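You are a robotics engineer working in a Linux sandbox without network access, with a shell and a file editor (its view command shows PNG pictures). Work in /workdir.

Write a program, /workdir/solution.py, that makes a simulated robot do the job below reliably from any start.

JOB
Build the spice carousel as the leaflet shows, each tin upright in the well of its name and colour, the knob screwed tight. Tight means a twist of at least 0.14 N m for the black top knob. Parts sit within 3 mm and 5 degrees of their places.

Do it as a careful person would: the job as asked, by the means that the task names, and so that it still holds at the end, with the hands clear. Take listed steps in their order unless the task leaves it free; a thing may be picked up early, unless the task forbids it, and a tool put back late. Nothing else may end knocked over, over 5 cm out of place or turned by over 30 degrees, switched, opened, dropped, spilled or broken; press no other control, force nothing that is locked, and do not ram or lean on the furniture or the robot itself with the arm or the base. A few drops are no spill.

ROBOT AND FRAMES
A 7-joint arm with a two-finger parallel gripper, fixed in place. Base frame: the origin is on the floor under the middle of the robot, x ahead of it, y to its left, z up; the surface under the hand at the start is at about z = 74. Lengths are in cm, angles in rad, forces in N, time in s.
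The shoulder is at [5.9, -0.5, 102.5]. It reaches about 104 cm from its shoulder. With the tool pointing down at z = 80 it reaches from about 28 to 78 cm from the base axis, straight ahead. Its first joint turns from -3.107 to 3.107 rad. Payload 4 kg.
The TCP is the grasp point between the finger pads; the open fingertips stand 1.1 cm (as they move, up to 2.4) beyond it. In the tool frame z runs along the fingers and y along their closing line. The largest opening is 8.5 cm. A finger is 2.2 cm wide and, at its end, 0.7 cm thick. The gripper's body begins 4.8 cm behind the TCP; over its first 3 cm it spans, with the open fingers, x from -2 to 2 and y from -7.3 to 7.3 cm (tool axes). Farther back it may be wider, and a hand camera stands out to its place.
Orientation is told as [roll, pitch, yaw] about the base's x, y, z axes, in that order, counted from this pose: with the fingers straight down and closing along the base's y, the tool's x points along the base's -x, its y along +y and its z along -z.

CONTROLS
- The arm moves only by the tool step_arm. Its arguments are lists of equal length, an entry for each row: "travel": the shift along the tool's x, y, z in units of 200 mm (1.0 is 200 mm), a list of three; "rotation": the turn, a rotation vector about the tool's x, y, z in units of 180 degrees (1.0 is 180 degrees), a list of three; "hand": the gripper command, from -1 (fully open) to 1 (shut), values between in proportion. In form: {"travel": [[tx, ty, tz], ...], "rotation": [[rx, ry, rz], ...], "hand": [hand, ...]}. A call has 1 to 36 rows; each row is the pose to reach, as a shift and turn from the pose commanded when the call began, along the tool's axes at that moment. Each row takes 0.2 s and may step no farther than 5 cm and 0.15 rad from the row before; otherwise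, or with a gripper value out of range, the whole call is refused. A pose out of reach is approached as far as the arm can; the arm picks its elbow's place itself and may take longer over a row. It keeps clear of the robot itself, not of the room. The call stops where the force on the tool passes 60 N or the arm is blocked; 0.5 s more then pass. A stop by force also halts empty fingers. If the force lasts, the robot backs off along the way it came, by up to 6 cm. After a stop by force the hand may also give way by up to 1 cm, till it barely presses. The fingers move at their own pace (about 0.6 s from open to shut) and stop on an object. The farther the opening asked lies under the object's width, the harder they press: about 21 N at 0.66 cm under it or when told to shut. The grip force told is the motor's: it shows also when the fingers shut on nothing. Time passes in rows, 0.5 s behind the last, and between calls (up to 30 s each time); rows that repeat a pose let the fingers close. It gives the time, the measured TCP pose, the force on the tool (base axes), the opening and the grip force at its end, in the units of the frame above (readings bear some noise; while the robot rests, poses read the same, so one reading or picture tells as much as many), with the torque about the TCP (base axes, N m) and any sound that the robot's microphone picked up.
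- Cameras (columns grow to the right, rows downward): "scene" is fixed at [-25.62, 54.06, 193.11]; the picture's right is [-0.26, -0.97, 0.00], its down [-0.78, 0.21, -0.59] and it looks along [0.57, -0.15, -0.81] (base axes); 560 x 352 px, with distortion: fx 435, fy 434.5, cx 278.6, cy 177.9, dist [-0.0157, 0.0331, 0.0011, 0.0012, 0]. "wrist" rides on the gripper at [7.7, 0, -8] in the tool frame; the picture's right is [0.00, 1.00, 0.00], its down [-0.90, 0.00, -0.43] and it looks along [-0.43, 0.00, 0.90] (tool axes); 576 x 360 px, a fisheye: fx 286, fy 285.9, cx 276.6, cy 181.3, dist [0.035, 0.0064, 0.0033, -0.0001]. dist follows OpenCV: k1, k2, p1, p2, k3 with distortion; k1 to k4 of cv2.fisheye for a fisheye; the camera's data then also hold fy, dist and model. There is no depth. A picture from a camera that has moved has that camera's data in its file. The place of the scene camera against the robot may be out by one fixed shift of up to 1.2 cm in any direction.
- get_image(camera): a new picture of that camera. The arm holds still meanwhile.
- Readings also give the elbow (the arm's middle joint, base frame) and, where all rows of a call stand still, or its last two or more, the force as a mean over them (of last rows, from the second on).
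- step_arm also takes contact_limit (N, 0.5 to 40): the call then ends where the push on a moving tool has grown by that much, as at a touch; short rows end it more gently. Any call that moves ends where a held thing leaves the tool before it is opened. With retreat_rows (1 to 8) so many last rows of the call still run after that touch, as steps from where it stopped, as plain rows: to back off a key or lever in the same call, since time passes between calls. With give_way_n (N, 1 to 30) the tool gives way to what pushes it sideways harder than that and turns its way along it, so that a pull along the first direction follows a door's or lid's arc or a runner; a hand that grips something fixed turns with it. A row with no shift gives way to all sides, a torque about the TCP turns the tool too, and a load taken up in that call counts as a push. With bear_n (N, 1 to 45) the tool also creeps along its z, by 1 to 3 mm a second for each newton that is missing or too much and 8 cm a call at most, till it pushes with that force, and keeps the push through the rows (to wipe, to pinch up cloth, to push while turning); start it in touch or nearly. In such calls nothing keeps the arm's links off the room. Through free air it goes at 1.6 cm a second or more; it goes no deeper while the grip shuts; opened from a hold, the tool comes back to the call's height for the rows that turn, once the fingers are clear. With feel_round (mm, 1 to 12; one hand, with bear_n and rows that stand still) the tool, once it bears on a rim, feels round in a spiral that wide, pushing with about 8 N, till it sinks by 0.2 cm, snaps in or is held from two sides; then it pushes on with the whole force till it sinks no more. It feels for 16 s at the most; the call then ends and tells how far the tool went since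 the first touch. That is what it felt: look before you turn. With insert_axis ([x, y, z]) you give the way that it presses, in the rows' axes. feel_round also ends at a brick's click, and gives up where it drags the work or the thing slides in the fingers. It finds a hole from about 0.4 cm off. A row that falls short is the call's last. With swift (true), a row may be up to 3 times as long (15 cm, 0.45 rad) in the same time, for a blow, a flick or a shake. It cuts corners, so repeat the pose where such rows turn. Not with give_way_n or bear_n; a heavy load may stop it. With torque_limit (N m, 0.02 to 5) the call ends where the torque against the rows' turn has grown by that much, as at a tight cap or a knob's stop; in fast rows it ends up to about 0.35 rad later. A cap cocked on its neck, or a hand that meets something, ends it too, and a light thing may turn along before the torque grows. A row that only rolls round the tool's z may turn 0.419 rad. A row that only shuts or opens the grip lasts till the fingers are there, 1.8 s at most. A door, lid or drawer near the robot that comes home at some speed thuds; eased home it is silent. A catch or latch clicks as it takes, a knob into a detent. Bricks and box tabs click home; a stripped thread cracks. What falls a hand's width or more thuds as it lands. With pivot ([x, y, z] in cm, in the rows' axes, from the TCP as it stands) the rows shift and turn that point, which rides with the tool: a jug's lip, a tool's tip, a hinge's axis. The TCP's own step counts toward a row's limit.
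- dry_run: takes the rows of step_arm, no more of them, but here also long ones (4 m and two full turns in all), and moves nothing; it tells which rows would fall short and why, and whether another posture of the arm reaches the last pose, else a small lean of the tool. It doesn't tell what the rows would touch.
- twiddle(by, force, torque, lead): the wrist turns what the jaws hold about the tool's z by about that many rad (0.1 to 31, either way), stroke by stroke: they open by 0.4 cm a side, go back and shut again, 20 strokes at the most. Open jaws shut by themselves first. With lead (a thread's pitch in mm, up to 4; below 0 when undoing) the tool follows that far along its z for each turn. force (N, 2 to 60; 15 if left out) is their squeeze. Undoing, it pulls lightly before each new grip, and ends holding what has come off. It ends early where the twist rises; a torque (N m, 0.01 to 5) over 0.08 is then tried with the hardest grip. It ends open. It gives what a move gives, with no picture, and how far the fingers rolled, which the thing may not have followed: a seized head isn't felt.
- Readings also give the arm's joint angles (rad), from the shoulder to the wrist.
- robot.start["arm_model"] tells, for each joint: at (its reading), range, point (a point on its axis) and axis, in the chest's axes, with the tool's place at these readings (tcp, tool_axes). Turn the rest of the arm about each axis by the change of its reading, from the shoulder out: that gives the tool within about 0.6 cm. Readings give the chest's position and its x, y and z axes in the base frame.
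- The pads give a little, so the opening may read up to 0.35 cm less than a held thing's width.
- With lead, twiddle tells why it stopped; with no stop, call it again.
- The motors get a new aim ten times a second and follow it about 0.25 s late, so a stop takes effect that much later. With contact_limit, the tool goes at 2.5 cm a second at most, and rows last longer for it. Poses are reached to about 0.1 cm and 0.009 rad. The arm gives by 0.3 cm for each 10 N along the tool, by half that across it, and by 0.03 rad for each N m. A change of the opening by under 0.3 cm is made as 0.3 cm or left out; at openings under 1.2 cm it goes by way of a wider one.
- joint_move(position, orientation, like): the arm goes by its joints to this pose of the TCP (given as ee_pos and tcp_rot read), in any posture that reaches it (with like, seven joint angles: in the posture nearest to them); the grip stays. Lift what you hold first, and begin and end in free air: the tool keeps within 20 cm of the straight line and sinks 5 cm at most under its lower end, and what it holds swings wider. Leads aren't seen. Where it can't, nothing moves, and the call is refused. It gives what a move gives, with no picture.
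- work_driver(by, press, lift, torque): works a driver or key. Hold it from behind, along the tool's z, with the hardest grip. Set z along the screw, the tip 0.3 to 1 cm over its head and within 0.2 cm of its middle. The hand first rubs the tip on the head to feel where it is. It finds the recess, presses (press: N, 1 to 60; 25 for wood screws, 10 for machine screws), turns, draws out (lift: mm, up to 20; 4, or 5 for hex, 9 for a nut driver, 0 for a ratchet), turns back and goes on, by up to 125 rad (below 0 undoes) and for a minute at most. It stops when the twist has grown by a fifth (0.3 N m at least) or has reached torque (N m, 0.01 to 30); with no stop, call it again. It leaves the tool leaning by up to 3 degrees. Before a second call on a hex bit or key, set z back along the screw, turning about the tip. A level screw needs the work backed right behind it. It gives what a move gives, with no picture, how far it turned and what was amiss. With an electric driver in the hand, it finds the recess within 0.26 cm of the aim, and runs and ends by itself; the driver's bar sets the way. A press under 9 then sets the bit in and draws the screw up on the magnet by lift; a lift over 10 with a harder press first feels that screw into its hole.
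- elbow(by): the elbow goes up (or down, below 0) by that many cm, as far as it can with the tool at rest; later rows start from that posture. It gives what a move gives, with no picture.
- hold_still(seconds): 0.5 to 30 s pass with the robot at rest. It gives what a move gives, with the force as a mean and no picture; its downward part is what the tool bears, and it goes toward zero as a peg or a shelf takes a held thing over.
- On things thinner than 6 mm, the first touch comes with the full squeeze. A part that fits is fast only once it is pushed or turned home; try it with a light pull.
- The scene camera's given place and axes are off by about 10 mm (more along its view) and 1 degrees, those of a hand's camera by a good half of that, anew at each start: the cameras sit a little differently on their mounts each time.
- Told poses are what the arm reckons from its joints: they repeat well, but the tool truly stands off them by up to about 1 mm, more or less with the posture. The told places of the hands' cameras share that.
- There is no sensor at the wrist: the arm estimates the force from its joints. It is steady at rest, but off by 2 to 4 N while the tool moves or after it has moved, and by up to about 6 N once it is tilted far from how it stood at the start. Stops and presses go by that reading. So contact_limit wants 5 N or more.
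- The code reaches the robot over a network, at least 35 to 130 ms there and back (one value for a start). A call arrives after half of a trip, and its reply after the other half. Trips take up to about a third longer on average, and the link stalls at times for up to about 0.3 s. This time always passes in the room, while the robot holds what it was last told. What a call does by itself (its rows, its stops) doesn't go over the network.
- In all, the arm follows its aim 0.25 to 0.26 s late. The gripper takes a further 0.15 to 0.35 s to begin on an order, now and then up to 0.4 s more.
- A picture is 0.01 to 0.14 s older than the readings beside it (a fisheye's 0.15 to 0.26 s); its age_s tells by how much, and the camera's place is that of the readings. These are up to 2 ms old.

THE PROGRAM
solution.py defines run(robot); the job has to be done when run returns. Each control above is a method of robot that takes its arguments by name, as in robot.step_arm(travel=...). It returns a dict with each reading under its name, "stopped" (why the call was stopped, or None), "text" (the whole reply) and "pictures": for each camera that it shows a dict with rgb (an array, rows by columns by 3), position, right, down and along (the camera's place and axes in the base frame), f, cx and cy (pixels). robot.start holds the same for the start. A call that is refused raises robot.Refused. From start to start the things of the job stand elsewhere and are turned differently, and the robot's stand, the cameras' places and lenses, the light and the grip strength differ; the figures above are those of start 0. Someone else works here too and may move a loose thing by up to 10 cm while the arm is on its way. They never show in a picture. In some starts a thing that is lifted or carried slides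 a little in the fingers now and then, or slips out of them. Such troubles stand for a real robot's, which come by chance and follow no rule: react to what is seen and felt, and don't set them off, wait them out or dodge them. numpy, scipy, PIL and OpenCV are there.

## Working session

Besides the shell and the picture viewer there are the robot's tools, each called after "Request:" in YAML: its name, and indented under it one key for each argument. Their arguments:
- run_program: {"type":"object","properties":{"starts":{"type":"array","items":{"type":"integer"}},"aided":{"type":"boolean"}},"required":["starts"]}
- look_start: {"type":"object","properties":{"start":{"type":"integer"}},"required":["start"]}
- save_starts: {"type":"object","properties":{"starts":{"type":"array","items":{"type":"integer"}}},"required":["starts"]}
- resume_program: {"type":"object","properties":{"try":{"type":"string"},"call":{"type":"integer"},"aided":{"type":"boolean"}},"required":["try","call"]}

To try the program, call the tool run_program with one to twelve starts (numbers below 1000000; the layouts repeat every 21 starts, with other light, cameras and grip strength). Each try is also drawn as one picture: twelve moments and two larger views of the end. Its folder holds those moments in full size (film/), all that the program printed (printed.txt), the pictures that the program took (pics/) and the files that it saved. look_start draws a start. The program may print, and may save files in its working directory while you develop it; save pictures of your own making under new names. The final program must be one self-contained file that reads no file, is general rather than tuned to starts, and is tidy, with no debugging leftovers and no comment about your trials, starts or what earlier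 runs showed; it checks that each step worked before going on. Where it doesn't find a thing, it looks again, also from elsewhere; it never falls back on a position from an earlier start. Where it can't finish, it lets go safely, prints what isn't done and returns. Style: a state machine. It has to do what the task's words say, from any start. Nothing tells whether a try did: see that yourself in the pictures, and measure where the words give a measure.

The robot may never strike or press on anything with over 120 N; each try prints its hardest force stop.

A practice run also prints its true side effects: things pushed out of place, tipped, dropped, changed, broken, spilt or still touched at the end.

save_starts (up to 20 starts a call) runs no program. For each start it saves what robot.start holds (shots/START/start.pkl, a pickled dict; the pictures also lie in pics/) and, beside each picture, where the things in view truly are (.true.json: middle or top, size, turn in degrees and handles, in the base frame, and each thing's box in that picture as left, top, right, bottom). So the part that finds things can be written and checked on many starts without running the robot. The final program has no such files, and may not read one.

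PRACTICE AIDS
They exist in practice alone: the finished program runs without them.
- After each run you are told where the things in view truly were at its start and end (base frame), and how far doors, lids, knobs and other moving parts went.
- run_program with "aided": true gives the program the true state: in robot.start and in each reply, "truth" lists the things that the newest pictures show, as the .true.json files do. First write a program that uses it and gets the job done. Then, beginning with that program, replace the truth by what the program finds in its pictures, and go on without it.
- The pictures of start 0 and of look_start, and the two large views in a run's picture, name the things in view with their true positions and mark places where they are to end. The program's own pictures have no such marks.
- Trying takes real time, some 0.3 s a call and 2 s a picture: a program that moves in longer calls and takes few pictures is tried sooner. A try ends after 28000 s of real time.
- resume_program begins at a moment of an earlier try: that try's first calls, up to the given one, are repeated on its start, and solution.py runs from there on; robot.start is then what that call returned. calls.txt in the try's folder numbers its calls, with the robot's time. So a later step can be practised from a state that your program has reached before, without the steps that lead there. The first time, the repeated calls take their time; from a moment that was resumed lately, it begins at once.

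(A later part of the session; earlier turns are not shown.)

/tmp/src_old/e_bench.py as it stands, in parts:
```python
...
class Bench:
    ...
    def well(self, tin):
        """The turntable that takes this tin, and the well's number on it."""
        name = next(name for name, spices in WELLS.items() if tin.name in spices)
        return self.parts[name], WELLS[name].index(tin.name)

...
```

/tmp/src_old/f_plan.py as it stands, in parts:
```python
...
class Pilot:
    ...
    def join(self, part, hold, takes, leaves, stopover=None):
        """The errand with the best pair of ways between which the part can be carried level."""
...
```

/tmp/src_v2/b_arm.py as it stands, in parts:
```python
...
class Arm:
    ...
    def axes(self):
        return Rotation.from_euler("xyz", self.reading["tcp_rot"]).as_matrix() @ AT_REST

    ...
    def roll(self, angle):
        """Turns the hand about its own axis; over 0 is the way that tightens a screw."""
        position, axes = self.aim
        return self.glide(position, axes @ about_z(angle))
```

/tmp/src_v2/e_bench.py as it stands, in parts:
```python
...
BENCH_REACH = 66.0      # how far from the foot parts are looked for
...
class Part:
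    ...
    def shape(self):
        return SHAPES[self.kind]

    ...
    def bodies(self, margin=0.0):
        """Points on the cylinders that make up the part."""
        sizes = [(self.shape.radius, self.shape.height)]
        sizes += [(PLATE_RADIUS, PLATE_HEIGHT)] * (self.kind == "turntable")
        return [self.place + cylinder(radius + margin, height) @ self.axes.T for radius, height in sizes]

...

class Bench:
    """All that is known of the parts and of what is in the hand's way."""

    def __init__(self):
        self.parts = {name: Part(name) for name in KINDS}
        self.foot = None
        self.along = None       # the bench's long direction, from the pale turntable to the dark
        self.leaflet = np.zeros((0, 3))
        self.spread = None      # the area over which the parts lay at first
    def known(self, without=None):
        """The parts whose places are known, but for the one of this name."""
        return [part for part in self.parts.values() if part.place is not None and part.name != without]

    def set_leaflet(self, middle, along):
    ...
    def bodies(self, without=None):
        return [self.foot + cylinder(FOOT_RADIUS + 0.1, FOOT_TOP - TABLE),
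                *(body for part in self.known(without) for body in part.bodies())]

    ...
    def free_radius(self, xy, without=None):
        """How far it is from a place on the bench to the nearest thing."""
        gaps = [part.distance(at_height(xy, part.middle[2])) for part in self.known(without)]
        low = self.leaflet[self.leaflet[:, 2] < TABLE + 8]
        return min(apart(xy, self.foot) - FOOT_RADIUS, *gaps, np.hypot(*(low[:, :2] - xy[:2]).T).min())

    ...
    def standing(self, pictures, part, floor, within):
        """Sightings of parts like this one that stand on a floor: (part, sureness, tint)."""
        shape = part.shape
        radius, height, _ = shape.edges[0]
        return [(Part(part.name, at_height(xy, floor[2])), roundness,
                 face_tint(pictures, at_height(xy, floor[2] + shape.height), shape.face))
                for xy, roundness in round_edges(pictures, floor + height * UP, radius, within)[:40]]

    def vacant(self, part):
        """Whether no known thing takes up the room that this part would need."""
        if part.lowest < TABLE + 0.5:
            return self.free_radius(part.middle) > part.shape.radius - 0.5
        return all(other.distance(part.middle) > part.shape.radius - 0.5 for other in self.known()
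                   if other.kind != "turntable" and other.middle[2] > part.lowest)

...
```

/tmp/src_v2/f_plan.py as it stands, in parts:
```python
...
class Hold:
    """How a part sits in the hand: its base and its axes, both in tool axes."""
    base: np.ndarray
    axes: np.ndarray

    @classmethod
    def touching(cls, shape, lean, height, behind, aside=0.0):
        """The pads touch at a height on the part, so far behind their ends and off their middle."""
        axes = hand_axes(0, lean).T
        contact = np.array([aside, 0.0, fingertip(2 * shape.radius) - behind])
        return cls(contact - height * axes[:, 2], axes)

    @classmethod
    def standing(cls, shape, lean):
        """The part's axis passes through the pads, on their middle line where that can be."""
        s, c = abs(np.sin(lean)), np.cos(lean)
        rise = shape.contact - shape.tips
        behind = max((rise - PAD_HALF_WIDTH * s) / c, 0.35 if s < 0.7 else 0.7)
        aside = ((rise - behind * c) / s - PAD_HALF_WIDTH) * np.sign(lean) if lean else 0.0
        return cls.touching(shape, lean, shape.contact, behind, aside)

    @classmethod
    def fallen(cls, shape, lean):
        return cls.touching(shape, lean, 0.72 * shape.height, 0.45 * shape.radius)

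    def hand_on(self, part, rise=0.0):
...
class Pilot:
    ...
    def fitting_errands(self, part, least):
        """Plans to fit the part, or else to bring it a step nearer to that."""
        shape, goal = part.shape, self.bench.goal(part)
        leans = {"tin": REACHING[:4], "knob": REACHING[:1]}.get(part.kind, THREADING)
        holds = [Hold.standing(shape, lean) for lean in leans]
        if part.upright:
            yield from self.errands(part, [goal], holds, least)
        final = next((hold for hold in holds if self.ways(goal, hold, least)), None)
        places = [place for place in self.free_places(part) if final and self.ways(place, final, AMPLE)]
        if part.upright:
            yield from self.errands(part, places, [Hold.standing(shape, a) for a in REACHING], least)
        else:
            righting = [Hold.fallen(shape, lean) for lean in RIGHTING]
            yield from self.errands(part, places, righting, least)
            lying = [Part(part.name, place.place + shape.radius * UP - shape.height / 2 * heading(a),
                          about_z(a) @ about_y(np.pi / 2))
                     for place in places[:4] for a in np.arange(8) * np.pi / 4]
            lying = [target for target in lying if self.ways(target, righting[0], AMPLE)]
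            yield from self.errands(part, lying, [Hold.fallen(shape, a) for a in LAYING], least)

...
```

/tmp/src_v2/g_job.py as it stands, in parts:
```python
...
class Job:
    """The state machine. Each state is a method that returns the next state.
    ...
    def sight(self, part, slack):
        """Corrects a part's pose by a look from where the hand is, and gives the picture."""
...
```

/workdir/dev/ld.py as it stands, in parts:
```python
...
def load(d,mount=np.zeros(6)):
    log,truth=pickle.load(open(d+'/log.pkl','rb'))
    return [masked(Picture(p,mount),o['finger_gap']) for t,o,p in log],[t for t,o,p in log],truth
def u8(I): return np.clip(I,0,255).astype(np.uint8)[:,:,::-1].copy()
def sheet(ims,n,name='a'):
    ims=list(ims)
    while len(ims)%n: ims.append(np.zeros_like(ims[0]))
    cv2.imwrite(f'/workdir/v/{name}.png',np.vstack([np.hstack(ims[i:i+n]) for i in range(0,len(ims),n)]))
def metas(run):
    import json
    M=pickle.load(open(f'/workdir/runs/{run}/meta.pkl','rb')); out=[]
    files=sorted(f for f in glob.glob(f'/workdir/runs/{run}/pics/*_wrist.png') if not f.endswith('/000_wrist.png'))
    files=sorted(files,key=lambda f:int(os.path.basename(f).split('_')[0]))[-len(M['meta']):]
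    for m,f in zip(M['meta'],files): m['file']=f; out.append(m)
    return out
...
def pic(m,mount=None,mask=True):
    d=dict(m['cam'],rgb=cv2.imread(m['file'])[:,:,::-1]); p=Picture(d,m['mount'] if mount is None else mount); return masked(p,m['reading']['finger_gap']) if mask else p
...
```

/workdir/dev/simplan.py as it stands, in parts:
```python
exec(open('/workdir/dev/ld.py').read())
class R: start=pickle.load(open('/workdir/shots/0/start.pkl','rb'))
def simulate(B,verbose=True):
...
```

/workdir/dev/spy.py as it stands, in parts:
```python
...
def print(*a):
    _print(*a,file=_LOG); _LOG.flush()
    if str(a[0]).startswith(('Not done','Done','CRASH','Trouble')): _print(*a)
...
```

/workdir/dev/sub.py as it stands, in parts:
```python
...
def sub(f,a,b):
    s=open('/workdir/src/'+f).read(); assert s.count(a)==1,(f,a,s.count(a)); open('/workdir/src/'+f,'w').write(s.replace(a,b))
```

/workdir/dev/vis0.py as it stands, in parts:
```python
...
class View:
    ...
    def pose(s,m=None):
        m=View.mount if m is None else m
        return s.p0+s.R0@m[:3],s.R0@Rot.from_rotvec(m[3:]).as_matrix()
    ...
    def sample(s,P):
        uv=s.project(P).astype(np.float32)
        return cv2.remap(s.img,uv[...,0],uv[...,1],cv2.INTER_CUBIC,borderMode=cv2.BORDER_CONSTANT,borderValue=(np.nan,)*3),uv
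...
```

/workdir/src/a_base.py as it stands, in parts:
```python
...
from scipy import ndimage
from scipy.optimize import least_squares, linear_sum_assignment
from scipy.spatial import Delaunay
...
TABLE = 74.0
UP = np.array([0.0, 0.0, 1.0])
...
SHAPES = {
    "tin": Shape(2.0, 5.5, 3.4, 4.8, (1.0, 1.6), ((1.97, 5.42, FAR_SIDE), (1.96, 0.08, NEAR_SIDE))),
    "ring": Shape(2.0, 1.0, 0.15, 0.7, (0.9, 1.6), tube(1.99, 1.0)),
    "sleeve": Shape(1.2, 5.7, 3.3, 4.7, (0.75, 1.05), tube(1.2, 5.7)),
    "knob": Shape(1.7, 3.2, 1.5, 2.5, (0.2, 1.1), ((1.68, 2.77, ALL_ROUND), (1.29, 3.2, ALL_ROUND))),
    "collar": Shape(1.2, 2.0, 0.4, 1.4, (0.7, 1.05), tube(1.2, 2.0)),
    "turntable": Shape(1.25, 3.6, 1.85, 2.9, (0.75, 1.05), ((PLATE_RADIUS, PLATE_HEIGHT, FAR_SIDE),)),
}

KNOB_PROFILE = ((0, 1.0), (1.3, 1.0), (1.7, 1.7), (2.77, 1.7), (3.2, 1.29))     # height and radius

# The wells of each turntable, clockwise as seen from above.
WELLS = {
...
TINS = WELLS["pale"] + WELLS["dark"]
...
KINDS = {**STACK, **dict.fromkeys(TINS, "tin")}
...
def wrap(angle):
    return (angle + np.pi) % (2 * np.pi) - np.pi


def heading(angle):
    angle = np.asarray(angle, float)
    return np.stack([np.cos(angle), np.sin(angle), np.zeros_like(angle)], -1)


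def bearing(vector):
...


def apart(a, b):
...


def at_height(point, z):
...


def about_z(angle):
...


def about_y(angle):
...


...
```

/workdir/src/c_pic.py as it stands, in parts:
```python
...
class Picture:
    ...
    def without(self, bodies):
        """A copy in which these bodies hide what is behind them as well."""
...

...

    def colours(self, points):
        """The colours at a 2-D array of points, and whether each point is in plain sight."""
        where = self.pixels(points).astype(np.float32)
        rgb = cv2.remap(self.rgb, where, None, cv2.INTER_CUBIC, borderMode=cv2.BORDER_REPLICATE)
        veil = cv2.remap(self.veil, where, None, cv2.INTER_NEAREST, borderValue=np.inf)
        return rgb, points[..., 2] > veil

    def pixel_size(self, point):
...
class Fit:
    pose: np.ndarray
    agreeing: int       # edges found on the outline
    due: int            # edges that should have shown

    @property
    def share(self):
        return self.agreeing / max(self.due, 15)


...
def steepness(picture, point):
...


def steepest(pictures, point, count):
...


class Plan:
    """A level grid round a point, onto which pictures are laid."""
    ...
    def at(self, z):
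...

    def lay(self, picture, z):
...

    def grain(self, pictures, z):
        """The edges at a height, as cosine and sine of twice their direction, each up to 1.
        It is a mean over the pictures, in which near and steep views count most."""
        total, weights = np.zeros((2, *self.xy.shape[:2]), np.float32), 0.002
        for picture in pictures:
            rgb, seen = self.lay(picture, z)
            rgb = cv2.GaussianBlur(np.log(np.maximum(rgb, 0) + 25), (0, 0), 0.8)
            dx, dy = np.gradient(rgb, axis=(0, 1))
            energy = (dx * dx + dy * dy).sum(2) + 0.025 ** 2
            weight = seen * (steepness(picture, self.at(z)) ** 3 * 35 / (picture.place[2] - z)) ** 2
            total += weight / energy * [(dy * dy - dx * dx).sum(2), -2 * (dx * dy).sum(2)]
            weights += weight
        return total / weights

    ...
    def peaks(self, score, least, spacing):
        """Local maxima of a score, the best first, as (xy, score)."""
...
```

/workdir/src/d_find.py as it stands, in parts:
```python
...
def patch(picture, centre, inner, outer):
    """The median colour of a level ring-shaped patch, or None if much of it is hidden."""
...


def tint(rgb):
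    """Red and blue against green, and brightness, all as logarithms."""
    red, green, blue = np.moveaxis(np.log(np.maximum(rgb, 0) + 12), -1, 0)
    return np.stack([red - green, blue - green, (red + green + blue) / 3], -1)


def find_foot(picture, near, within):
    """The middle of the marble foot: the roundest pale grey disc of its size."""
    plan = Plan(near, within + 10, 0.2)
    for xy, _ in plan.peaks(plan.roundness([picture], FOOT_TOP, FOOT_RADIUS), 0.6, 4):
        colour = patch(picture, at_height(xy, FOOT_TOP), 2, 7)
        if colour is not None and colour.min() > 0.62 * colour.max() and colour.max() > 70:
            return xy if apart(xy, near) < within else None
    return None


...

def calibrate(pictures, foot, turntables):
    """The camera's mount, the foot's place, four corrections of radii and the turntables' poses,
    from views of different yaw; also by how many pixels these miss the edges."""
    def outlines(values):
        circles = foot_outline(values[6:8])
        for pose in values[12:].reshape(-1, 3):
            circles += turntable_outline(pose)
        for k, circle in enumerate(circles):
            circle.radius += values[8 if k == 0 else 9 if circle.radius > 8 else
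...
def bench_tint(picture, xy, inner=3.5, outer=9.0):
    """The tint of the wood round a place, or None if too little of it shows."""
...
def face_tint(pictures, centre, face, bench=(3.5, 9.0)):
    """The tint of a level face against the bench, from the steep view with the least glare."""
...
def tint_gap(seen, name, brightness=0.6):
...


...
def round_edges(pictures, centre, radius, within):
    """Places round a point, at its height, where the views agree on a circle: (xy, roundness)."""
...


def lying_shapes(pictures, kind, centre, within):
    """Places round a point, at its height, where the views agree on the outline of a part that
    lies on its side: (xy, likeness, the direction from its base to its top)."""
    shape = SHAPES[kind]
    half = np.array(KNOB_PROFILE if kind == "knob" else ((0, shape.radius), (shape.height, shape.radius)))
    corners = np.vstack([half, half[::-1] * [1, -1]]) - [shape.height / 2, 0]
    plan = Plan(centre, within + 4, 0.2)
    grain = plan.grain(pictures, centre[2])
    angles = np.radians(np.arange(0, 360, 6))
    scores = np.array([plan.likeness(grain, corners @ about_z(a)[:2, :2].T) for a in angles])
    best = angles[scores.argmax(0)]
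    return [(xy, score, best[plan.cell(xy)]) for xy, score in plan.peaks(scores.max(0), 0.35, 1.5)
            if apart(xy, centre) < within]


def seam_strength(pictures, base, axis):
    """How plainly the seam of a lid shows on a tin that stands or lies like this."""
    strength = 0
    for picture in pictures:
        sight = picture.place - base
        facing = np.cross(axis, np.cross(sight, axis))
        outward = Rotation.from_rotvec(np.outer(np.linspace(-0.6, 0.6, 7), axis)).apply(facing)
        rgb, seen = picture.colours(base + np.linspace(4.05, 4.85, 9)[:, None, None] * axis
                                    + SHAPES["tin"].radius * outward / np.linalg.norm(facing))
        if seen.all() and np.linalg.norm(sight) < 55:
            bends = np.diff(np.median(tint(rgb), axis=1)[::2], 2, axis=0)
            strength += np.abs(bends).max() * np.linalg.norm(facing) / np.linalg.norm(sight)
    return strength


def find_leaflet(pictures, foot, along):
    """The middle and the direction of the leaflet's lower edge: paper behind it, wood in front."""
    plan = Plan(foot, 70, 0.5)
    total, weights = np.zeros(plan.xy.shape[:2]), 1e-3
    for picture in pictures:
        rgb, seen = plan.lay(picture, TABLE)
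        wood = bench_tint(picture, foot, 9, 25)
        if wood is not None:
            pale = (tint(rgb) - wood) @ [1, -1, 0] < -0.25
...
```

```bash
cd /workdir; cat > /tmp/t13.py <<'E'
exec(open('/workdir/dev/ld.py').read())
def grain(self, pictures, z):
        total, weights = np.zeros((2, *self.xy.shape[:2]), np.float32), 0.002**(POW/6)
        for picture in pictures:
            rgb, seen = self.lay(picture, z)
            rgb = cv2.GaussianBlur(np.log(np.maximum(rgb, 0) + 25), (0, 0), 0.8)
            dx, dy = np.gradient(rgb, axis=(0, 1))
            energy = (dx * dx + dy * dy).sum(2) + FLOOR ** 2
            weight = seen * steepness(picture, self.at(z)) ** POW
            total += weight / energy * [(dy * dy - dx * dx).sum(2), -2 * (dx * dy).sum(2)]
            weights += weight
        return total / weights
Plan.grain=grain
ms=metas('024_start3'); last=[m for m in ms if m['state']=='choose']
parts={n:Part(n,*v) for n,v in last[0]['parts'].items()}
b=Bench(); b.foot=last[0]['foot']; b.set_leaflet(np.array([500,500]),0)
pics=[pic(m) for m in last[:9]]; close=[pic(m) for m in last[9:]]
for n,p in parts.items():
    if p.upright: b.parts[n]=p
views=[p.without(b.bodies()) for p in pics]
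for FLOOR,POW in((.025,6),(.06,6),(.06,20),(.1,20)):
  print('--',FLOOR,POW)
  for kind in('tin','sleeve','collar','knob'):
    sh=SHAPES[kind]; L=lying_shapes(views,kind,b.foot+sh.radius*UP,BENCH_REACH)
    L=[l for l in L if b.free_radius(l[0])>sh.radius-.5]
    ly=[p for p in parts.values() if not p.upright]
    false=[l for l in L if min(apart(p.middle,l[0]) for p in ly)>4]
    cols=[face_tint(views,at_height(l[0],TABLE+1.8*sh.radius),sh.face) for l in false]
    for p in ly:
        if p.kind!=kind: continue
        tr=[l for l in L if apart(p.middle,l[0])<1]
        sc=tr[0][1] if tr else 0; g=tint_gap(face_tint(views,p.middle+.8*sh.radius*UP,sh.face),p.name,.4)
        c=lying_shapes(steepest(close,p.middle,1),kind,p.middle,1.2)
        print('  %s %.2f gap %.2f rank %d, with colour %d; close %s'%(p.name,sc,g,sum(l[1]>sc for l in false),sum(l[1]-tint_gap(t,p.name,.4)>sc-g for l,t in zip(false,cols)),c and '%.2f %.0f'%(c[0][1],np.degrees(wrap(c[0][2]-bearing(p.axes[:,2]))))))
    print('    false',[round(l[1],2) for l in false[:4]])
E
python3 /tmp/t13.py
```

```text
-- 0.025 6
  mace 0.52 gap 0.23 rank 0, with colour 0; close 0.58 1
  nutmeg 0.39 gap 0.08 rank 6, with colour 0; close []
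  mustard 0.56 gap 0.05 rank 0, with colour 0; close 0.67 178
  nigella 0.47 gap 0.38 rank 0, with colour 1; close []
  garlic 0.70 gap 0.04 rank 0, with colour 0; close 0.74 1
  sumac 0.50 gap 0.38 rank 0, with colour 0; close 0.73 1
    false [0.44, 0.42, 0.42, 0.42]
  sleeve 0.56 gap 0.14 rank 0, with colour 0; close 0.70 1
    false [0.49, 0.49, 0.47, 0.45]
  collar 0.42 gap 0.10 rank 3, with colour 0; close 0.55 -83
    false [0.45, 0.43, 0.42, 0.41]
  knob 0.50 gap 0.04 rank 0, with colour 0; close 0.48 115
    false [0.41, 0.4, 0.36, 0.36]
-- 0.06 6
  mace 0.45 gap 0.23 rank 0, with colour 0; close 0.50 -179
  nutmeg 0.00 gap 0.08 rank 4, with colour 1; close []
  mustard 0.49 gap 0.05 rank 0, with colour 0; close 0.62 -2
  nigella 0.42 gap 0.38 rank 0, with colour 0; close []
  garlic 0.64 gap 0.04 rank 0, with colour 0; close 0.68 1
  sumac 0.43 gap 0.38 rank 0, with colour 0; close 0.65 1
    false [0.37, 0.37, 0.37, 0.36]
  sleeve 0.49 gap 0.14 rank 0, with colour 0; close 0.64 -179
    false [0.4, 0.4, 0.39, 0.38]
  collar 0.36 gap 0.10 rank 1, with colour 0; close 0.50 -83
    false [0.38, 0.36, 0.36, 0.36]
  knob 0.46 gap 0.04 rank 0, with colour 0; close 0.46 115
    false []
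-- 0.06 20
  mace 0.55 gap 0.23 rank 0, with colour 0; close 0.50 -179
  nutmeg 0.00 gap 0.08 rank 6, with colour 4; close []
  mustard 0.54 gap 0.05 rank 0, with colour 0; close 0.62 -2
  nigella 0.47 gap 0.38 rank 0, with colour 1; close []
  garlic 0.70 gap 0.04 rank 0, with colour 0; close 0.68 1
  sumac 0.54 gap 0.38 rank 0, with colour 0; close 0.65 -179
    false [0.41, 0.38, 0.37, 0.36]
  sleeve 0.56 gap 0.14 rank 0, with colour 0; close 0.65 1
    false [0.41, 0.41, 0.41, 0.4]
  collar 0.42 gap 0.10 rank 0, with colour 0; close 0.50 97
    false [0.38, 0.38, 0.38, 0.38]
  knob 0.51 gap 0.04 rank 0, with colour 0; close 0.46 115
    false [0.37, 0.36, 0.35]
-- 0.1 20
  mace 0.44 gap 0.23 rank 0, with colour 0; close 0.41 -179
  nutmeg 0.00 gap 0.08 rank 0, with colour 0; close []
  mustard 0.45 gap 0.05 rank 0, with colour 0; close 0.54 -2
  nigella 0.40 gap 0.38 rank 0, with colour 0; close 0.39 88
  garlic 0.64 gap 0.04 rank 0, with colour 0; close 0.63 1
  sumac 0.43 gap 0.38 rank 0, with colour 0; close 0.54 1
    false []
  sleeve 0.48 gap 0.14 rank 0, with colour 0; close 0.57 1
    false [0.35, 0.35]
  collar 0.36 gap 0.10 rank 0, with colour 0; close 0.43 -83
    false []
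  knob 0.44 gap 0.04 rank 0, with colour 0; close 0.41 115
    false []
```

```bash
cd /workdir; cat > /tmp/t14.py <<'E'
exec(open('/workdir/dev/ld.py').read())
src=open('/tmp/t13.py').read(); exec(src[src.index('def grain'):src.index("ms=metas")])
runs=['009_start9','013_start1','015_start0','022_start3','022_start4','023_start5']; data=[]
for run in runs:
    ms=metas(run); first=[]
    for m in ms:
        if m['state'] not in('find_foot','calibrate','survey'): break
        first.append(m)
    nxt=ms[len(first)]; data.append(([pic(m,nxt['mount']) for m in first if m['state']!='find_foot'][:12],nxt))
for FLOOR,POW in((.025,6),(.04,6),(.025,16),(.04,16)):
    res={}
    for pics,nxt in data:
        for n,v in nxt['parts'].items():
            if KINDS[n]=='turntable': continue
            r,h,_=SHAPES[KINDS[n]].edges[0]; pk=round_edges(pics,at_height(v[0],TABLE+h),r,.7)
            res.setdefault(KINDS[n],[]).append((round(pk[0][1],2) if pk else 0,n))
    print(FLOOR,POW,{k:sorted(v)[:3] for k,v in res.items()})
E
python3 /tmp/t14.py
```

```text
0.025 6 {'ring': [(0.86, 'second ring'), (0.88, 'first ring'), (0.89, 'second ring')], 'sleeve': [(0.7, 'sleeve'), (0.75, 'sleeve'), (0.77, 'sleeve')], 'collar': [(0.68, 'collar'), (0.71, 'collar'), (0.72, 'collar')], 'knob': [(0.77, 'knob'), (0.79, 'knob'), (0.81, 'knob')], 'tin': [(0.63, 'nutmeg'), (0.64, 'nutmeg'), (0.64, 'nutmeg')]}
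0.04 6 {'ring': [(0.81, 'second ring'), (0.84, 'first ring'), (0.86, 'second ring')], 'sleeve': [(0.64, 'sleeve'), (0.67, 'sleeve'), (0.71, 'sleeve')], 'collar': [(0.64, 'collar'), (0.66, 'collar'), (0.67, 'collar')], 'knob': [(0.74, 'knob'), (0.76, 'knob'), (0.78, 'knob')], 'tin': [(0.56, 'nutmeg'), (0.59, 'nutmeg'), (0.59, 'nutmeg')]}
0.025 16 {'ring': [(0.91, 'first ring'), (0.91, 'second ring'), (0.93, 'second ring')], 'sleeve': [(0.71, 'sleeve'), (0.73, 'sleeve'), (0.74, 'sleeve')], 'collar': [(0.71, 'collar'), (0.73, 'collar'), (0.74, 'collar')], 'knob': [(0.79, 'knob'), (0.84, 'knob'), (0.85, 'knob')], 'tin': [(0.64, 'nutmeg'), (0.67, 'nutmeg'), (0.69, 'nutmeg')]}
0.04 16 {'ring': [(0.86, 'second ring'), (0.87, 'first ring'), (0.91, 'second ring')], 'sleeve': [(0.64, 'sleeve'), (0.65, 'sleeve'), (0.67, 'sleeve')], 'collar': [(0.67, 'collar'), (0.68, 'collar'), (0.69, 'collar')], 'knob': [(0.77, 'knob'), (0.82, 'knob'), (0.83, 'knob')], 'tin': [(0.58, 'nutmeg'), (0.63, 'mustard'), (0.63, 'nutmeg')]}
```

```bash
cd /workdir; python3 - <<'E'
exec(open('/workdir/dev/sub.py').read())
sub('a_base.py','from scipy.optimize import least_squares, linear_sum_assignment','from scipy.optimize import least_squares, linear_sum_assignment, minimize')
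sub('a_base.py','''
KNOB_PROFILE = ((0, 1.0), (1.3, 1.0), (1.7, 1.7), (2.77, 1.7), (3.2, 1.29))     # height and radius
''','''
# The parts that can fall over, as heights and radii.
PROFILES = {
    "tin": ((0, 2.0), (5.5, 2.0)), "sleeve": ((0, 1.2), (5.7, 1.2)), "collar": ((0, 1.2), (2.0, 1.2)),
    "knob": ((0, 1.0), (1.3, 1.0), (1.7, 1.7), (2.77, 1.7), (3.2, 1.29)),
}
''')
sub('c_pic.py','''    def colours(self, points):
        """The colours at a 2-D array of points, and whether each point is in plain sight."""
        where = self.pixels(points).astype(np.float32)
        rgb = cv2.remap(self.rgb, where, None, cv2.INTER_CUBIC, borderMode=cv2.BORDER_REPLICATE)
        veil = cv2.remap(self.veil, where, None, cv2.INTER_NEAREST, borderValue=np.inf)
        return rgb, points[..., 2] > veil
''','''    def sample(self, pixels, heights):
        """The colours at a 2-D array of pixels, and whether what is so high is in sight there."""
        pixels = pixels.astype(np.float32)
        rgb = cv2.remap(self.rgb, pixels, None, cv2.INTER_CUBIC, borderMode=cv2.BORDER_REPLICATE)
        veil = cv2.remap(self.veil, pixels, None, cv2.INTER_NEAREST, borderValue=np.inf)
        return np.maximum(rgb, 0), heights > veil

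    def colours(self, points):
        return self.sample(self.pixels(points), points[..., 2])

    def contrast(self, points):
        """How much the colour changes (up to 1) across the outline of a convex body, summed over
        what shows of it; and the length of that, in pixels."""
        corners = cv2.convexHull(self.pixels(points).astype(np.float32))[:, 0]
        sides = np.roll(corners, -1, axis=0) - corners
        lengths = np.hypot(*sides.T)
        line = corners + np.linspace(0.05, 0.95, 10)[:, None, None] * sides
        across = sides[:, ::-1] * [1, -1] / lengths[:, None]
        (inner, _), (on, seen), (outer, _), (beyond, _) = (
            self.sample(line + offset * across, points[:, 2].mean()) for offset in (-3, -1, 1, 3))
        change = np.linalg.norm(np.log((on + 25) / (outer + 25)), axis=2)
        return np.sum(change / (change + 0.1) * seen * lengths) / 10, np.sum(seen * lengths) / 10
''')
sub('c_pic.py','np.log(np.maximum(rgb, 0) + 25)','np.log(rgb + 25)')
sub('d_find.py','np.log(np.maximum(rgb, 0) + 12)','np.log(rgb + 12)')
sub('c_pic.py','weight = seen * (steepness(picture, self.at(z)) ** 3 * 35 / (picture.place[2] - z)) ** 2','weight = seen * steepness(picture, self.at(z)) ** 12')
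sub('c_pic.py','It is a mean over the pictures, in which near and steep views count most.','It is a mean over the pictures, in which steep views count most.')
sub('c_pic.py','np.float32), 0.002','np.float32), 1e-5')
sub('d_find.py','''    shape = SHAPES[kind]
    half = np.array(KNOB_PROFILE if kind == "knob" else ((0, shape.radius), (shape.height, shape.radius)))
    corners = np.vstack([half, half[::-1] * [1, -1]]) - [shape.height / 2, 0]
''','''    half = np.array(PROFILES[kind]) - [SHAPES[kind].height / 2, 0]
    corners = np.vstack([half, half[::-1] * [1, -1]])
''')
sub('d_find.py','plan.peaks(scores.max(0), 0.35, 1.5)','plan.peaks(scores.max(0), 0.28, 1.5)')
E
cat > /tmp/t15.py <<'E'
exec(open('/workdir/dev/ld.py').read())
ms=metas('024_start3'); last=[m for m in ms if m['state']=='choose']
parts={n:Part(n,*v) for n,v in last[0]['parts'].items()}
b=Bench(); b.foot=last[0]['foot']; b.set_leaflet(np.array([500,500]),0)
pics=[pic(m) for m in last[:9]]
for n,p in parts.items():
    if p.upright: b.parts[n]=p
views=[p.without(b.bodies()) for p in pics]
def lay(name,xy,a):
    sh=SHAPES[KINDS[name]]; return Part(name,at_height(xy,TABLE+sh.radius)-sh.height/2*heading(a),about_z(a)@about_y(np.pi/2))
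ring=heading(np.linspace(0,2*np.pi,24,endpoint=False))
def score(views,part):
    pts=part.place+np.vstack([z*UP+r*ring for z,r in PROFILES[part.kind]])@part.axes.T
    s,n=np.sum([v.contrast(pts) for v in views],axis=0); return s/max(n,100)
def refine(views,name,xy,a):
    V=steepest(views,at_height(xy,TABLE),3); x0=np.array([*xy,a])
    r=minimize(lambda x:-score(V,lay(name,x,x[2])),x0,method='Nelder-Mead',options=dict(initial_simplex=x0+np.vstack([np.zeros(3),np.diag([.3,.3,.1])]),xatol=.02,fatol=.01))
    return r.x,-r.fun
ly=[p for p in parts.values() if not p.upright]
for kind,name in(('tin','mace'),('sleeve','sleeve'),('collar','collar'),('knob','knob')):
    sh=SHAPES[kind]; L=lying_shapes(views,kind,b.foot+sh.radius*UP,BENCH_REACH); t=time.time()
    L=[l for l in L if b.free_radius(l[0])>sh.radius-.5]; fs=[]
    for k,(xy,sc,a) in enumerate(L[:40]):
        p=min(ly,key=lambda p:apart(p.middle,xy)); d=apart(p.middle,xy)
        if d<1 and p.kind==kind:
            for q in range(4):
                x,s=refine(views,name,xy,a+q*np.pi/2)
                if q==0 or sh.height<4: print('  ',k,p.name,'%.2f -> %.2f'%(sc,s),'off %.2f dang %.0f'%(apart(x,p.middle),np.degrees(wrap(x[2]-bearing(p.axes[:,2])))))
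        elif d>4:
            x,s=refine(views,name,xy,a); fs.append((round(s,2),x[:2].round().tolist(),face_tint(views,at_height(x,TABLE+1.8*sh.radius),sh.face).round(1).tolist()))
    print(kind,len(L),'false',[(f[0],f[1],np.round(f[2],1)) for f in sorted(fs)[::-1][:4]],'%.1fs'%(time.time()-t))
E
python3 /tmp/t15.py; cat > /tmp/t16.py <<'E'
exec(open('/workdir/dev/ld.py').read())
ms=metas('015_start0'); sur=[m for m in ms if m['state'] in('calibrate','survey')][:12]; nxt=[m for m in ms if m['n']>sur[-1]['n']][0]
pics=[pic(m,nxt['mount']) for m in sur]; c=at_height(nxt['parts']['caraway'][0],79.5); print(c,round_edges(pics,c,1.97,1))
for p in steepest(pics,c,6): print(steepness(p,c),patch(p,c,1,1.6),bench_tint(p,c),face_tint([p],c,(1,1.6)))
E
python3 /tmp/t16.py
```

```text
   0 garlic 0.72 -> 0.86 off 0.12 dang 180
   1 sumac 0.59 -> 0.76 off 0.09 dang 0
   2 mace 0.59 -> 0.73 off 0.20 dang -179
   3 mustard 0.58 -> 0.77 off 0.32 dang -0
   4 nigella 0.51 -> 0.78 off 0.33 dang -0
   10 nutmeg 0.41 -> 0.56 off 1.09 dang 177
tin 100 false [(np.float64(0.71), [78.0, 32.0], array([-0. ,  0.3, -0.5])), (np.float64(0.66), [85.0, 39.0], array([9., 9., 9.])), (np.float64(0.62), [95.0, 37.0], array([-0. ,  0. , -0.1])), (np.float64(0.56), [14.0, 24.0], array([-0.2,  0.3, -0.8]))] 0.9s
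   0 sleeve 0.60 -> 0.74 off 0.07 dang 1
sleeve 271 false [(np.float64(0.68), [-5.0, 64.0], array([ 0. , -0. , -0.3])), (np.float64(0.61), [14.0, 24.0], array([-0.2,  0.3, -0.7])), (np.float64(0.6), [3.0, 70.0], array([ 0.2,  0.1, -0.2])), (np.float64(0.59), [7.0, -7.0], array([9., 9., 9.]))] 0.8s
   2 collar 0.46 -> 0.79 off 0.27 dang 93
   2 collar 0.46 -> 0.74 off 0.29 dang -168
   2 collar 0.46 -> 0.79 off 0.27 dang -87
   2 collar 0.46 -> 0.74 off 0.29 dang 12
collar 78 false [(np.float64(0.73), [-3.0, 63.0], array([ 0.8,  0.2, -0.4])), (np.float64(0.63), [76.0, 31.0], array([-0. ,  0.3, -0.5])), (np.float64(0.51), [68.0, -12.0], array([ 0. , -0. , -0.5])), (np.float64(0.48), [33.0, 6.0], array([-0.2,  0.4, -1. ]))] 0.6s
   0 knob 0.53 -> 0.80 off 0.09 dang -1
   0 knob 0.53 -> 0.69 off 0.53 dang 100
   0 knob 0.53 -> 0.68 off 0.34 dang -169
   0 knob 0.53 -> 0.64 off 0.16 dang -83
knob 49 false [(np.float64(0.78), [64.0, 46.0], array([ 0. ,  0.1, -0.3])), (np.float64(0.65), [77.0, 31.0], array([-0. ,  0.3, -0.5])), (np.float64(0.61), [84.0, 38.0], array([9., 9., 9.])), (np.float64(0.61), [75.0, 59.0], array([ 0. , -0. , -0.2]))] 0.7s
[51.71 14.99 79.5 ] [(array([51.71, 14.87]), 0.8945616280191047)]
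0.9742028172862451 [ 62.84 107.97 189.32] [ 0.17 -0.36  5.12] [-0.64  0.88 -0.31]
0.947135685316341 [ 53.09  94.37 170.21] [ 0.17 -0.39  5.  ] [-0.67  0.93 -0.31]
0.9054157080192958 None [ 0.16 -0.37  5.04] [9. 9. 9.]
0.8969501263858873 [ 70.9  108.98 181.45] [ 0.16 -0.34  5.08] [-0.54  0.81 -0.25]
0.8713066845225265 None [ 0.17 -0.37  5.02] [9. 9. 9.]
0.8101781827721571 [ 55.25  98.45 175.23] [ 0.17 -0.39  5.  ] [-0.67  0.91 -0.29]
```

```bash
cd /workdir; python3 - <<'E'
exec(open('/workdir/dev/sub.py').read())
sub('c_pic.py','''        (inner, _), (on, seen), (outer, _), (beyond, _) = (
            self.sample(line + offset * across, points[:, 2].mean()) for offset in (-3, -1, 1, 3))
        change = np.linalg.norm(np.log((on + 25) / (outer + 25)), axis=2)
''','''        (inner, seen), (outer, _) = (self.sample(line + side * across, points[:, 2].mean())
                                     for side in (-1, 1))
        change = np.linalg.norm(np.log((inner + 25) / (outer + 25)), axis=2)
''')
s=open('/workdir/src/d_find.py').read(); a=s.index('def seam_strength'); b=s.index('def find_leaflet')
s=s[:a]+'''def flank(picture, part, heights):
    """The tints on the side of a part that faces the camera, by height and round it."""
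    axis = part.axes[:, 2]
    facing = np.cross(axis, np.cross(picture.place - part.middle, axis))
    outward = Rotation.from_rotvec(np.outer(np.linspace(-0.9, 0.9, 9), axis)).apply(facing)
    return tint(picture.colours(part.place + np.reshape(heights, (-1, 1, 1)) * axis
                                + part.shape.radius * outward / np.linalg.norm(facing))[0])


def resemblance(pictures, part):
    """How well the pictures show a fallen part just so: its outline and what tells its ends apart."""
    outward = heading(np.linspace(0, 2 * np.pi, 24, endpoint=False))
    points = part.place + np.vstack([z * UP + r * outward for z, r in PROFILES[part.kind]]) @ part.axes.T
    contrast, length = np.sum([picture.contrast(points) for picture in pictures], axis=0)
    marks = []
    for picture in pictures:
        if part.kind == "tin":      # the seam of the lid is narrow, and the lower third is plain
            levels = np.median(flank(picture, part, (4.05, 4.42, 4.8, 0.6, 1.0, 1.4)), axis=1)
            seam, plain = np.linalg.norm(np.diff(levels.reshape(2, 3, 3), 2, axis=1), axis=(1, 2))
            marks.append((seam - plain) / (seam + plain + 0.2))
        elif part.kind == "collar":     # its sheen runs along it
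            shade = flank(picture, part, (0.4, 1.0, 1.6))[..., 2]
            along, around = shade.std(0).mean(), shade.std(1).mean()
            marks.append((around - along) / (around + along + 0.05))
    return contrast / max(length, 100) + (0.2 * (np.mean(marks) - 0.5) if marks else 0)


def lettered(pictures, lid):
    """Whether the top of a tin shows its name, as its lid does and its bottom does not."""
    plan = Plan(lid, 1.0, 0.1)
    views = [plan.lay(picture, lid[2]) for picture in steepest(pictures, lid, 3)]
    return max([np.ptp(tint(rgb), axis=(0, 1)).max() for rgb, seen in views if seen.all()], default=1)


'''+s[b:]
open('/workdir/src/d_find.py','w').write(s)
sub('e_bench.py','''    @property
    def kind(self):''','''    @classmethod
    def lying(cls, name, x, y, angle):
        """The part on its side on the bench, with its middle at x and y and its top toward angle."""
        shape = SHAPES[KINDS[name]]
        return cls(name, np.array([x, y, TABLE + shape.radius]) - shape.height / 2 * heading(angle),
                   about_z(angle) @ about_y(np.pi / 2))

    @classmethod
    def upended(cls, name, x, y, z=TABLE):
        return cls(name, np.array([x, y, z + SHAPES[KINDS[name]].height]), about_y(np.pi))

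    @property
    def kind(self):''')
sub('e_bench.py','''    def vacant(self, part):''','''    def fallen(self, pictures, part):
        """Sightings of parts like this one that have fallen over on the bench, as in standing."""
        sightings, shape = [], part.shape
        for xy, _, angle in lying_shapes(pictures, part.kind, self.foot + shape.radius * UP, BENCH_REACH):
            views = steepest(pictures, at_height(xy, TABLE), 3)
            colour = face_tint(views, at_height(xy, TABLE + 1.8 * shape.radius), shape.face)
            if tint_gap(colour, part.name, 0.3) > 0.5 or self.free_radius(xy) < shape.radius - 0.5:
                continue
            turns = np.arange(0, 2 * np.pi, np.pi if shape.height > 4 else np.pi / 2)
            starts = [(Part.lying, (*(xy + shift * heading(angle)[:2]), angle + turn))
                      for turn in turns for shift in (-0.5, 0.5)]
            starts += [(Part.upended, (*xy, TABLE))] if part.kind == "knob" else []
            sightings.append((*max((settle(views, part.name, *start) for start in starts),
                                   key=lambda settled: settled[1]), colour))
        return sightings

    def vacant(self, part):''')
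sub('e_bench.py','''class Bench:''','''def settle(pictures, name, pose, start):
    """The part in the pose near a start in which it most resembles the pictures, and how well."""
    simplex = np.vstack([np.zeros(3), np.diag([0.3, 0.3, 0.1])]) + start
    best = minimize(lambda trial: -resemblance(pictures, pose(name, *trial)), start, method="Nelder-Mead",
                    options={"initial_simplex": simplex, "xatol": 0.02, "fatol": 0.01})
    return pose(name, *best.x), -best.fun


class Bench:''')
sub('f_plan.py','''            lying = [Part(part.name, place.place + shape.radius * UP - shape.height / 2 * heading(a),
                          about_z(a) @ about_y(np.pi / 2))
                     for place in places[:4] for a in np.arange(8) * np.pi / 4]
''','''            lying = [Part.lying(part.name, *place.place[:2], angle)
                     for place in places[:4] for angle in np.arange(8) * np.pi / 4]
''')
E
cat > /tmp/t15.py <<'E'
exec(open('/workdir/dev/ld.py').read())
ms=metas('024_start3'); last=[m for m in ms if m['state']=='choose']
parts={n:Part(n,*v) for n,v in last[0]['parts'].items()}
b=Bench(); b.foot=last[0]['foot']; 
al=bearing(parts['dark'].place-parts['pale'].place); pics=[pic(m) for m in last[:9]]
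_,mid,al=find_leaflet([pic(m,last[0]['mount']) for m in ms[1:4]],b.foot,al); b.set_leaflet(mid,al)
for n,p in parts.items(): b.parts[n]=p
for n,p in parts.items():
    if p.upright:
        if p.kind=='tin': print(n,'lettered %.2f'%lettered(pics,p.place+5.5*UP))
        continue
    b.parts[n]=Part(n); t=time.time(); views=[v.without(b.bodies()) for v in pics]
    S=b.fallen(views,b.parts[n]); S.sort(key=lambda s:tint_gap(s[2],n,.3)-s[1])
    print(n,len(S),'%.0fs'%(time.time()-t),' | '.join('%.2f gap %.2f off %.2f dang %.0f'%(s[1],tint_gap(s[2],n,.3),apart(s[0].middle,p.middle),np.degrees(np.arccos(s[0].axes[:,2]@p.axes[:,2]))) for s in S[:3]))
    b.parts[n]=p
E
python3 /tmp/t15.py;  python3 /tmp/t1.py 015_start0 2>&1 | cut -c1-420 | grep -v ^calib
```

```text
sleeve 215 14s 0.74 gap 0.11 off 0.08 dang 180 | 0.62 gap 0.19 off 48.53 dang 71 | 0.61 gap 0.18 off 47.70 dang 31
collar 5 4s 0.83 gap 0.40 off 0.35 dang 179 | 0.60 gap 0.44 off 13.09 dang 157 | 0.51 gap 0.50 off 17.80 dang 26
knob 20 6s 0.80 gap 0.06 off 0.09 dang 0 | 0.56 gap 0.11 off 59.47 dang 106 | 0.53 gap 0.10 off 30.80 dang 90
caraway lettered 0.80
mace 1 3s 0.77 gap 0.22 off 0.20 dang 1
nutmeg 74 12s 0.68 gap 0.05 off 0.11 dang 1 | 0.46 gap 0.08 off 36.95 dang 33 | 0.53 gap 0.15 off 73.99 dang 18
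fennel lettered 0.88
turmeric lettered 0.39
chilli lettered 1.01
mustard 71 12s 0.72 gap 0.12 off 0.31 dang 1 | 0.38 gap 0.12 off 80.82 dang 22 | 0.48 gap 0.23 off 22.08 dang 111
nigella 72 13s 0.84 gap 0.32 off 0.32 dang 1 | 0.50 gap 0.08 off 39.91 dang 102 | 0.48 gap 0.08 off 42.86 dang 111
garlic 71 12s 0.85 gap 0.03 off 0.16 dang 0 | 0.44 gap 0.07 off 40.17 dang 142 | 0.38 gap 0.05 off 35.99 dang 67
cardamom lettered 0.77
ginger lettered 0.42
sumac 1 3s 0.75 gap 0.28 off 0.10 dang 0
cal 1.3s
  survey ['caraway'] None
not found: caraway
survey 11.7s
{'first ring': 0.0, 'pale': 0.0, 'sleeve': 0.0, 'second ring': 0.0, 'dark': 0.01, 'collar': 0.13, 'knob': 0.18, 'mace': 0.12, 'nutmeg': 0.18, 'fennel': 0.0, 'turmeric': 0.0, 'chilli': 0.0, 'mustard': 0.0, 'nigella': 0.0, 'garlic': 0.0, 'cardamom': 0.0, 'ginger': 0.0, 'sumac': 0.0}
```

```bash
cd /workdir; cat >> /tmp/t16.py <<'E'
b=pickle.load(open('/tmp/B_015_start0.pkl','rb'))
print(b.free_radius(c),[ (p.name,p.place) for p in b.known() if apart(p.place,c)<9])
for n in TINS: b.parts[n].place=None
for n in ('sleeve','collar','knob','first ring','second ring'): b.parts[n].place=None
views=[p.without(b.bodies()) for p in pics]
S=b.standing(views,b.parts['caraway'],b.foot,BENCH_REACH)
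for s in S[:20]: print(s[0].place,round(s[1],2),s[2],b.vacant(s[0]),min(TINS,key=lambda n:tint_gap(s[2],n)))
E
python3 /tmp/t16.py
```

```text
[51.71 14.99 79.5 ] [(array([51.71, 14.87]), 0.8945616280191047)]
0.9742028172862451 [ 62.84 107.97 189.32] [ 0.17 -0.36  5.12] [-0.64  0.88 -0.31]
0.947135685316341 [ 53.09  94.37 170.21] [ 0.17 -0.39  5.  ] [-0.67  0.93 -0.31]
0.9054157080192958 None [ 0.16 -0.37  5.04] [9. 9. 9.]
0.8969501263858873 [ 70.9  108.98 181.45] [ 0.16 -0.34  5.08] [-0.54  0.81 -0.25]
0.8713066845225265 None [ 0.17 -0.37  5.02] [9. 9. 9.]
0.8101781827721571 [ 55.25  98.45 175.23] [ 0.17 -0.39  5.  ] [-0.67  0.91 -0.29]
7.029549333556579 []
[87.72 13.87 74.  ] 0.91 [-0.23  0.35  0.58] True garlic
[94.47  0.87 74.  ] 0.9 [0.21 0.5  0.27] True ginger
[51.72 14.87 74.  ] 0.9 [-0.68  0.93 -0.32] True caraway
[17.97 56.   74.  ] 0.89 [ 0.14  1.03 -0.17] True sumac
[23.59 51.   74.  ] 0.89 [-1.1   0.37 -0.18] True cardamom
[69.59 -5.5  74.  ] 0.85 [-0.85 -0.24 -0.42] True fennel
[62.47 -0.38 74.  ] 0.85 [-0.17  0.34 -0.81] True nigella
[33.47 25.5  74.  ] 0.82 [-0.07 -0.84  0.05] True turmeric
[33.34 66.87 74.  ] 0.78 [-0.23  0.39  0.05] True mustard
[15.72 43.5  74.  ] 0.77 [ 0.34 -0.53 -0.05] True mace
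[96.72 19.5  74.  ] 0.76 [ 0.85  0.25 -0.43] True chilli
[25.72 40.62 74.  ] 0.7 [ 0.1   0.03 -0.34] True nutmeg
[50.59 51.62 74.  ] 0.51 [-0.62 -0.17 -0.71] False fennel
[78.47 19.5  74.  ] 0.5 [-0.04  0.18 -0.64] False nigella
[49.47 56.87 74.  ] 0.49 [ 0.09 -0.   -0.73] False nutmeg
[48.72 24.25 74.  ] 0.48 [-0.    0.05 -0.02] True nutmeg
[44.47 58.37 74.  ] 0.48 [ 0.34 -0.47 -0.45] False mace
[76.72 24.62 74.  ] 0.46 [-0.01  0.22 -0.39] False nutmeg
[40.72 54.75 74.  ] 0.45 [-0.52  0.71 -0.58] False caraway
[46.84 48.12 74.  ] 0.44 [-0.01 -0.77 -0.36] False turmeric
```

```bash
cd /workdir; cat > /tmp/t17.py <<'E'
exec(open('/workdir/dev/ld.py').read())
run='015_start0'; ms=metas(run); print([(m['n'],m['state']) for m in ms[:16]])
cal=[m for m in ms if m['state']=='calibrate'][:3]; sur=[m for m in ms if m['state']=='survey'][:9]
class R:
    start=pickle.load(open('/workdir/shots/0/start.pkl','rb'))
j=Job(R); j.bench.foot=cal[0]['foot']; q=[pic(m,np.zeros(6)) for m in cal]; j.look_down=lambda *a,**k:q.pop(0); j.calibrate()
pics=j.views+[pic(m,j.mount) for m in sur]; b=j.bench
views=[p.without(b.bodies()) for p in pics]
S=b.standing(views,b.parts['caraway'],b.foot,BENCH_REACH)
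for s in S[:14]: print(s[0].place,round(s[1],2),s[2],b.vacant(s[0]),min(TINS,key=lambda n:tint_gap(s[2],n)))
c=np.array([51.71,14.87,79.5]); ims=[]
for p in steepest(pics,c,6):
    print(steepness(p,c),patch(p,c,1,1.6)); rgb,seen=Plan(c,8,.05).lay(p,79.5); ims.append(u8(rgb*(.6+.4*seen[...,None])))
sheet(ims,6)
E
python3 /tmp/t17.py | cut -c1-250
```

```text
[(4, 'find_foot'), (7, 'calibrate'), (10, 'calibrate'), (13, 'calibrate'), (16, 'survey'), (19, 'survey'), (22, 'survey'), (25, 'survey'), (28, 'survey'), (31, 'survey'), (34, 'survey'), (37, 'survey'), (40, 'survey'), (44, 'reach'), (47, 'grasp'), (
calibrated 0.31676506471292104 0.8741233944892883 [ 1.11  0.23 -0.13  0.   -0.    0.  ] [58.22 33.87  0.04  0.02  0.06  0.03] {('pale', 0): (np.float64(0.13849287532938576), np.float64(2.8456239801299645)), ('pale', 1): (np.float64(0.6737730819634349
[87.72 13.87 74.  ] 0.91 [-0.23  0.35  0.58] True garlic
[94.47  0.87 74.  ] 0.9 [0.21 0.5  0.27] True ginger
[17.97 56.   74.  ] 0.89 [ 0.14  1.03 -0.17] True sumac
[23.59 51.   74.  ] 0.89 [-1.1   0.36 -0.18] True cardamom
[69.59 -5.5  74.  ] 0.85 [-0.85 -0.24 -0.42] True fennel
[62.47 -0.38 74.  ] 0.85 [-0.17  0.35 -0.81] True nigella
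[51.72 14.87 74.  ] 0.84 [-0.06  0.13 -1.01] True nigella
[33.47 25.5  74.  ] 0.82 [-0.07 -0.84  0.05] True turmeric
[33.34 66.87 74.  ] 0.77 [-0.24  0.39  0.05] True mustard
[15.72 43.5  74.  ] 0.77 [ 0.34 -0.53 -0.05] True mace
[96.72 19.5  74.  ] 0.76 [ 0.85  0.25 -0.43] True chilli
[25.72 40.62 74.  ] 0.69 [ 0.1   0.03 -0.34] True nutmeg
[50.59 51.62 74.  ] 0.51 [-0.63 -0.17 -0.71] False fennel
[78.47 19.5  74.  ] 0.5 [-0.05  0.18 -0.65] False nigella
0.9735999071747521 [ 63.   107.88 189.12]
0.9479067449958618 [ 52.45  94.91 170.42]
0.9043735090719045 None
0.8957877589354428 [ 72.36 109.48 181.78]
0.8699064618913996 [51.07 44.74 32.93]
0.8097128857452287 [ 55.45  98.37 175.55]
```

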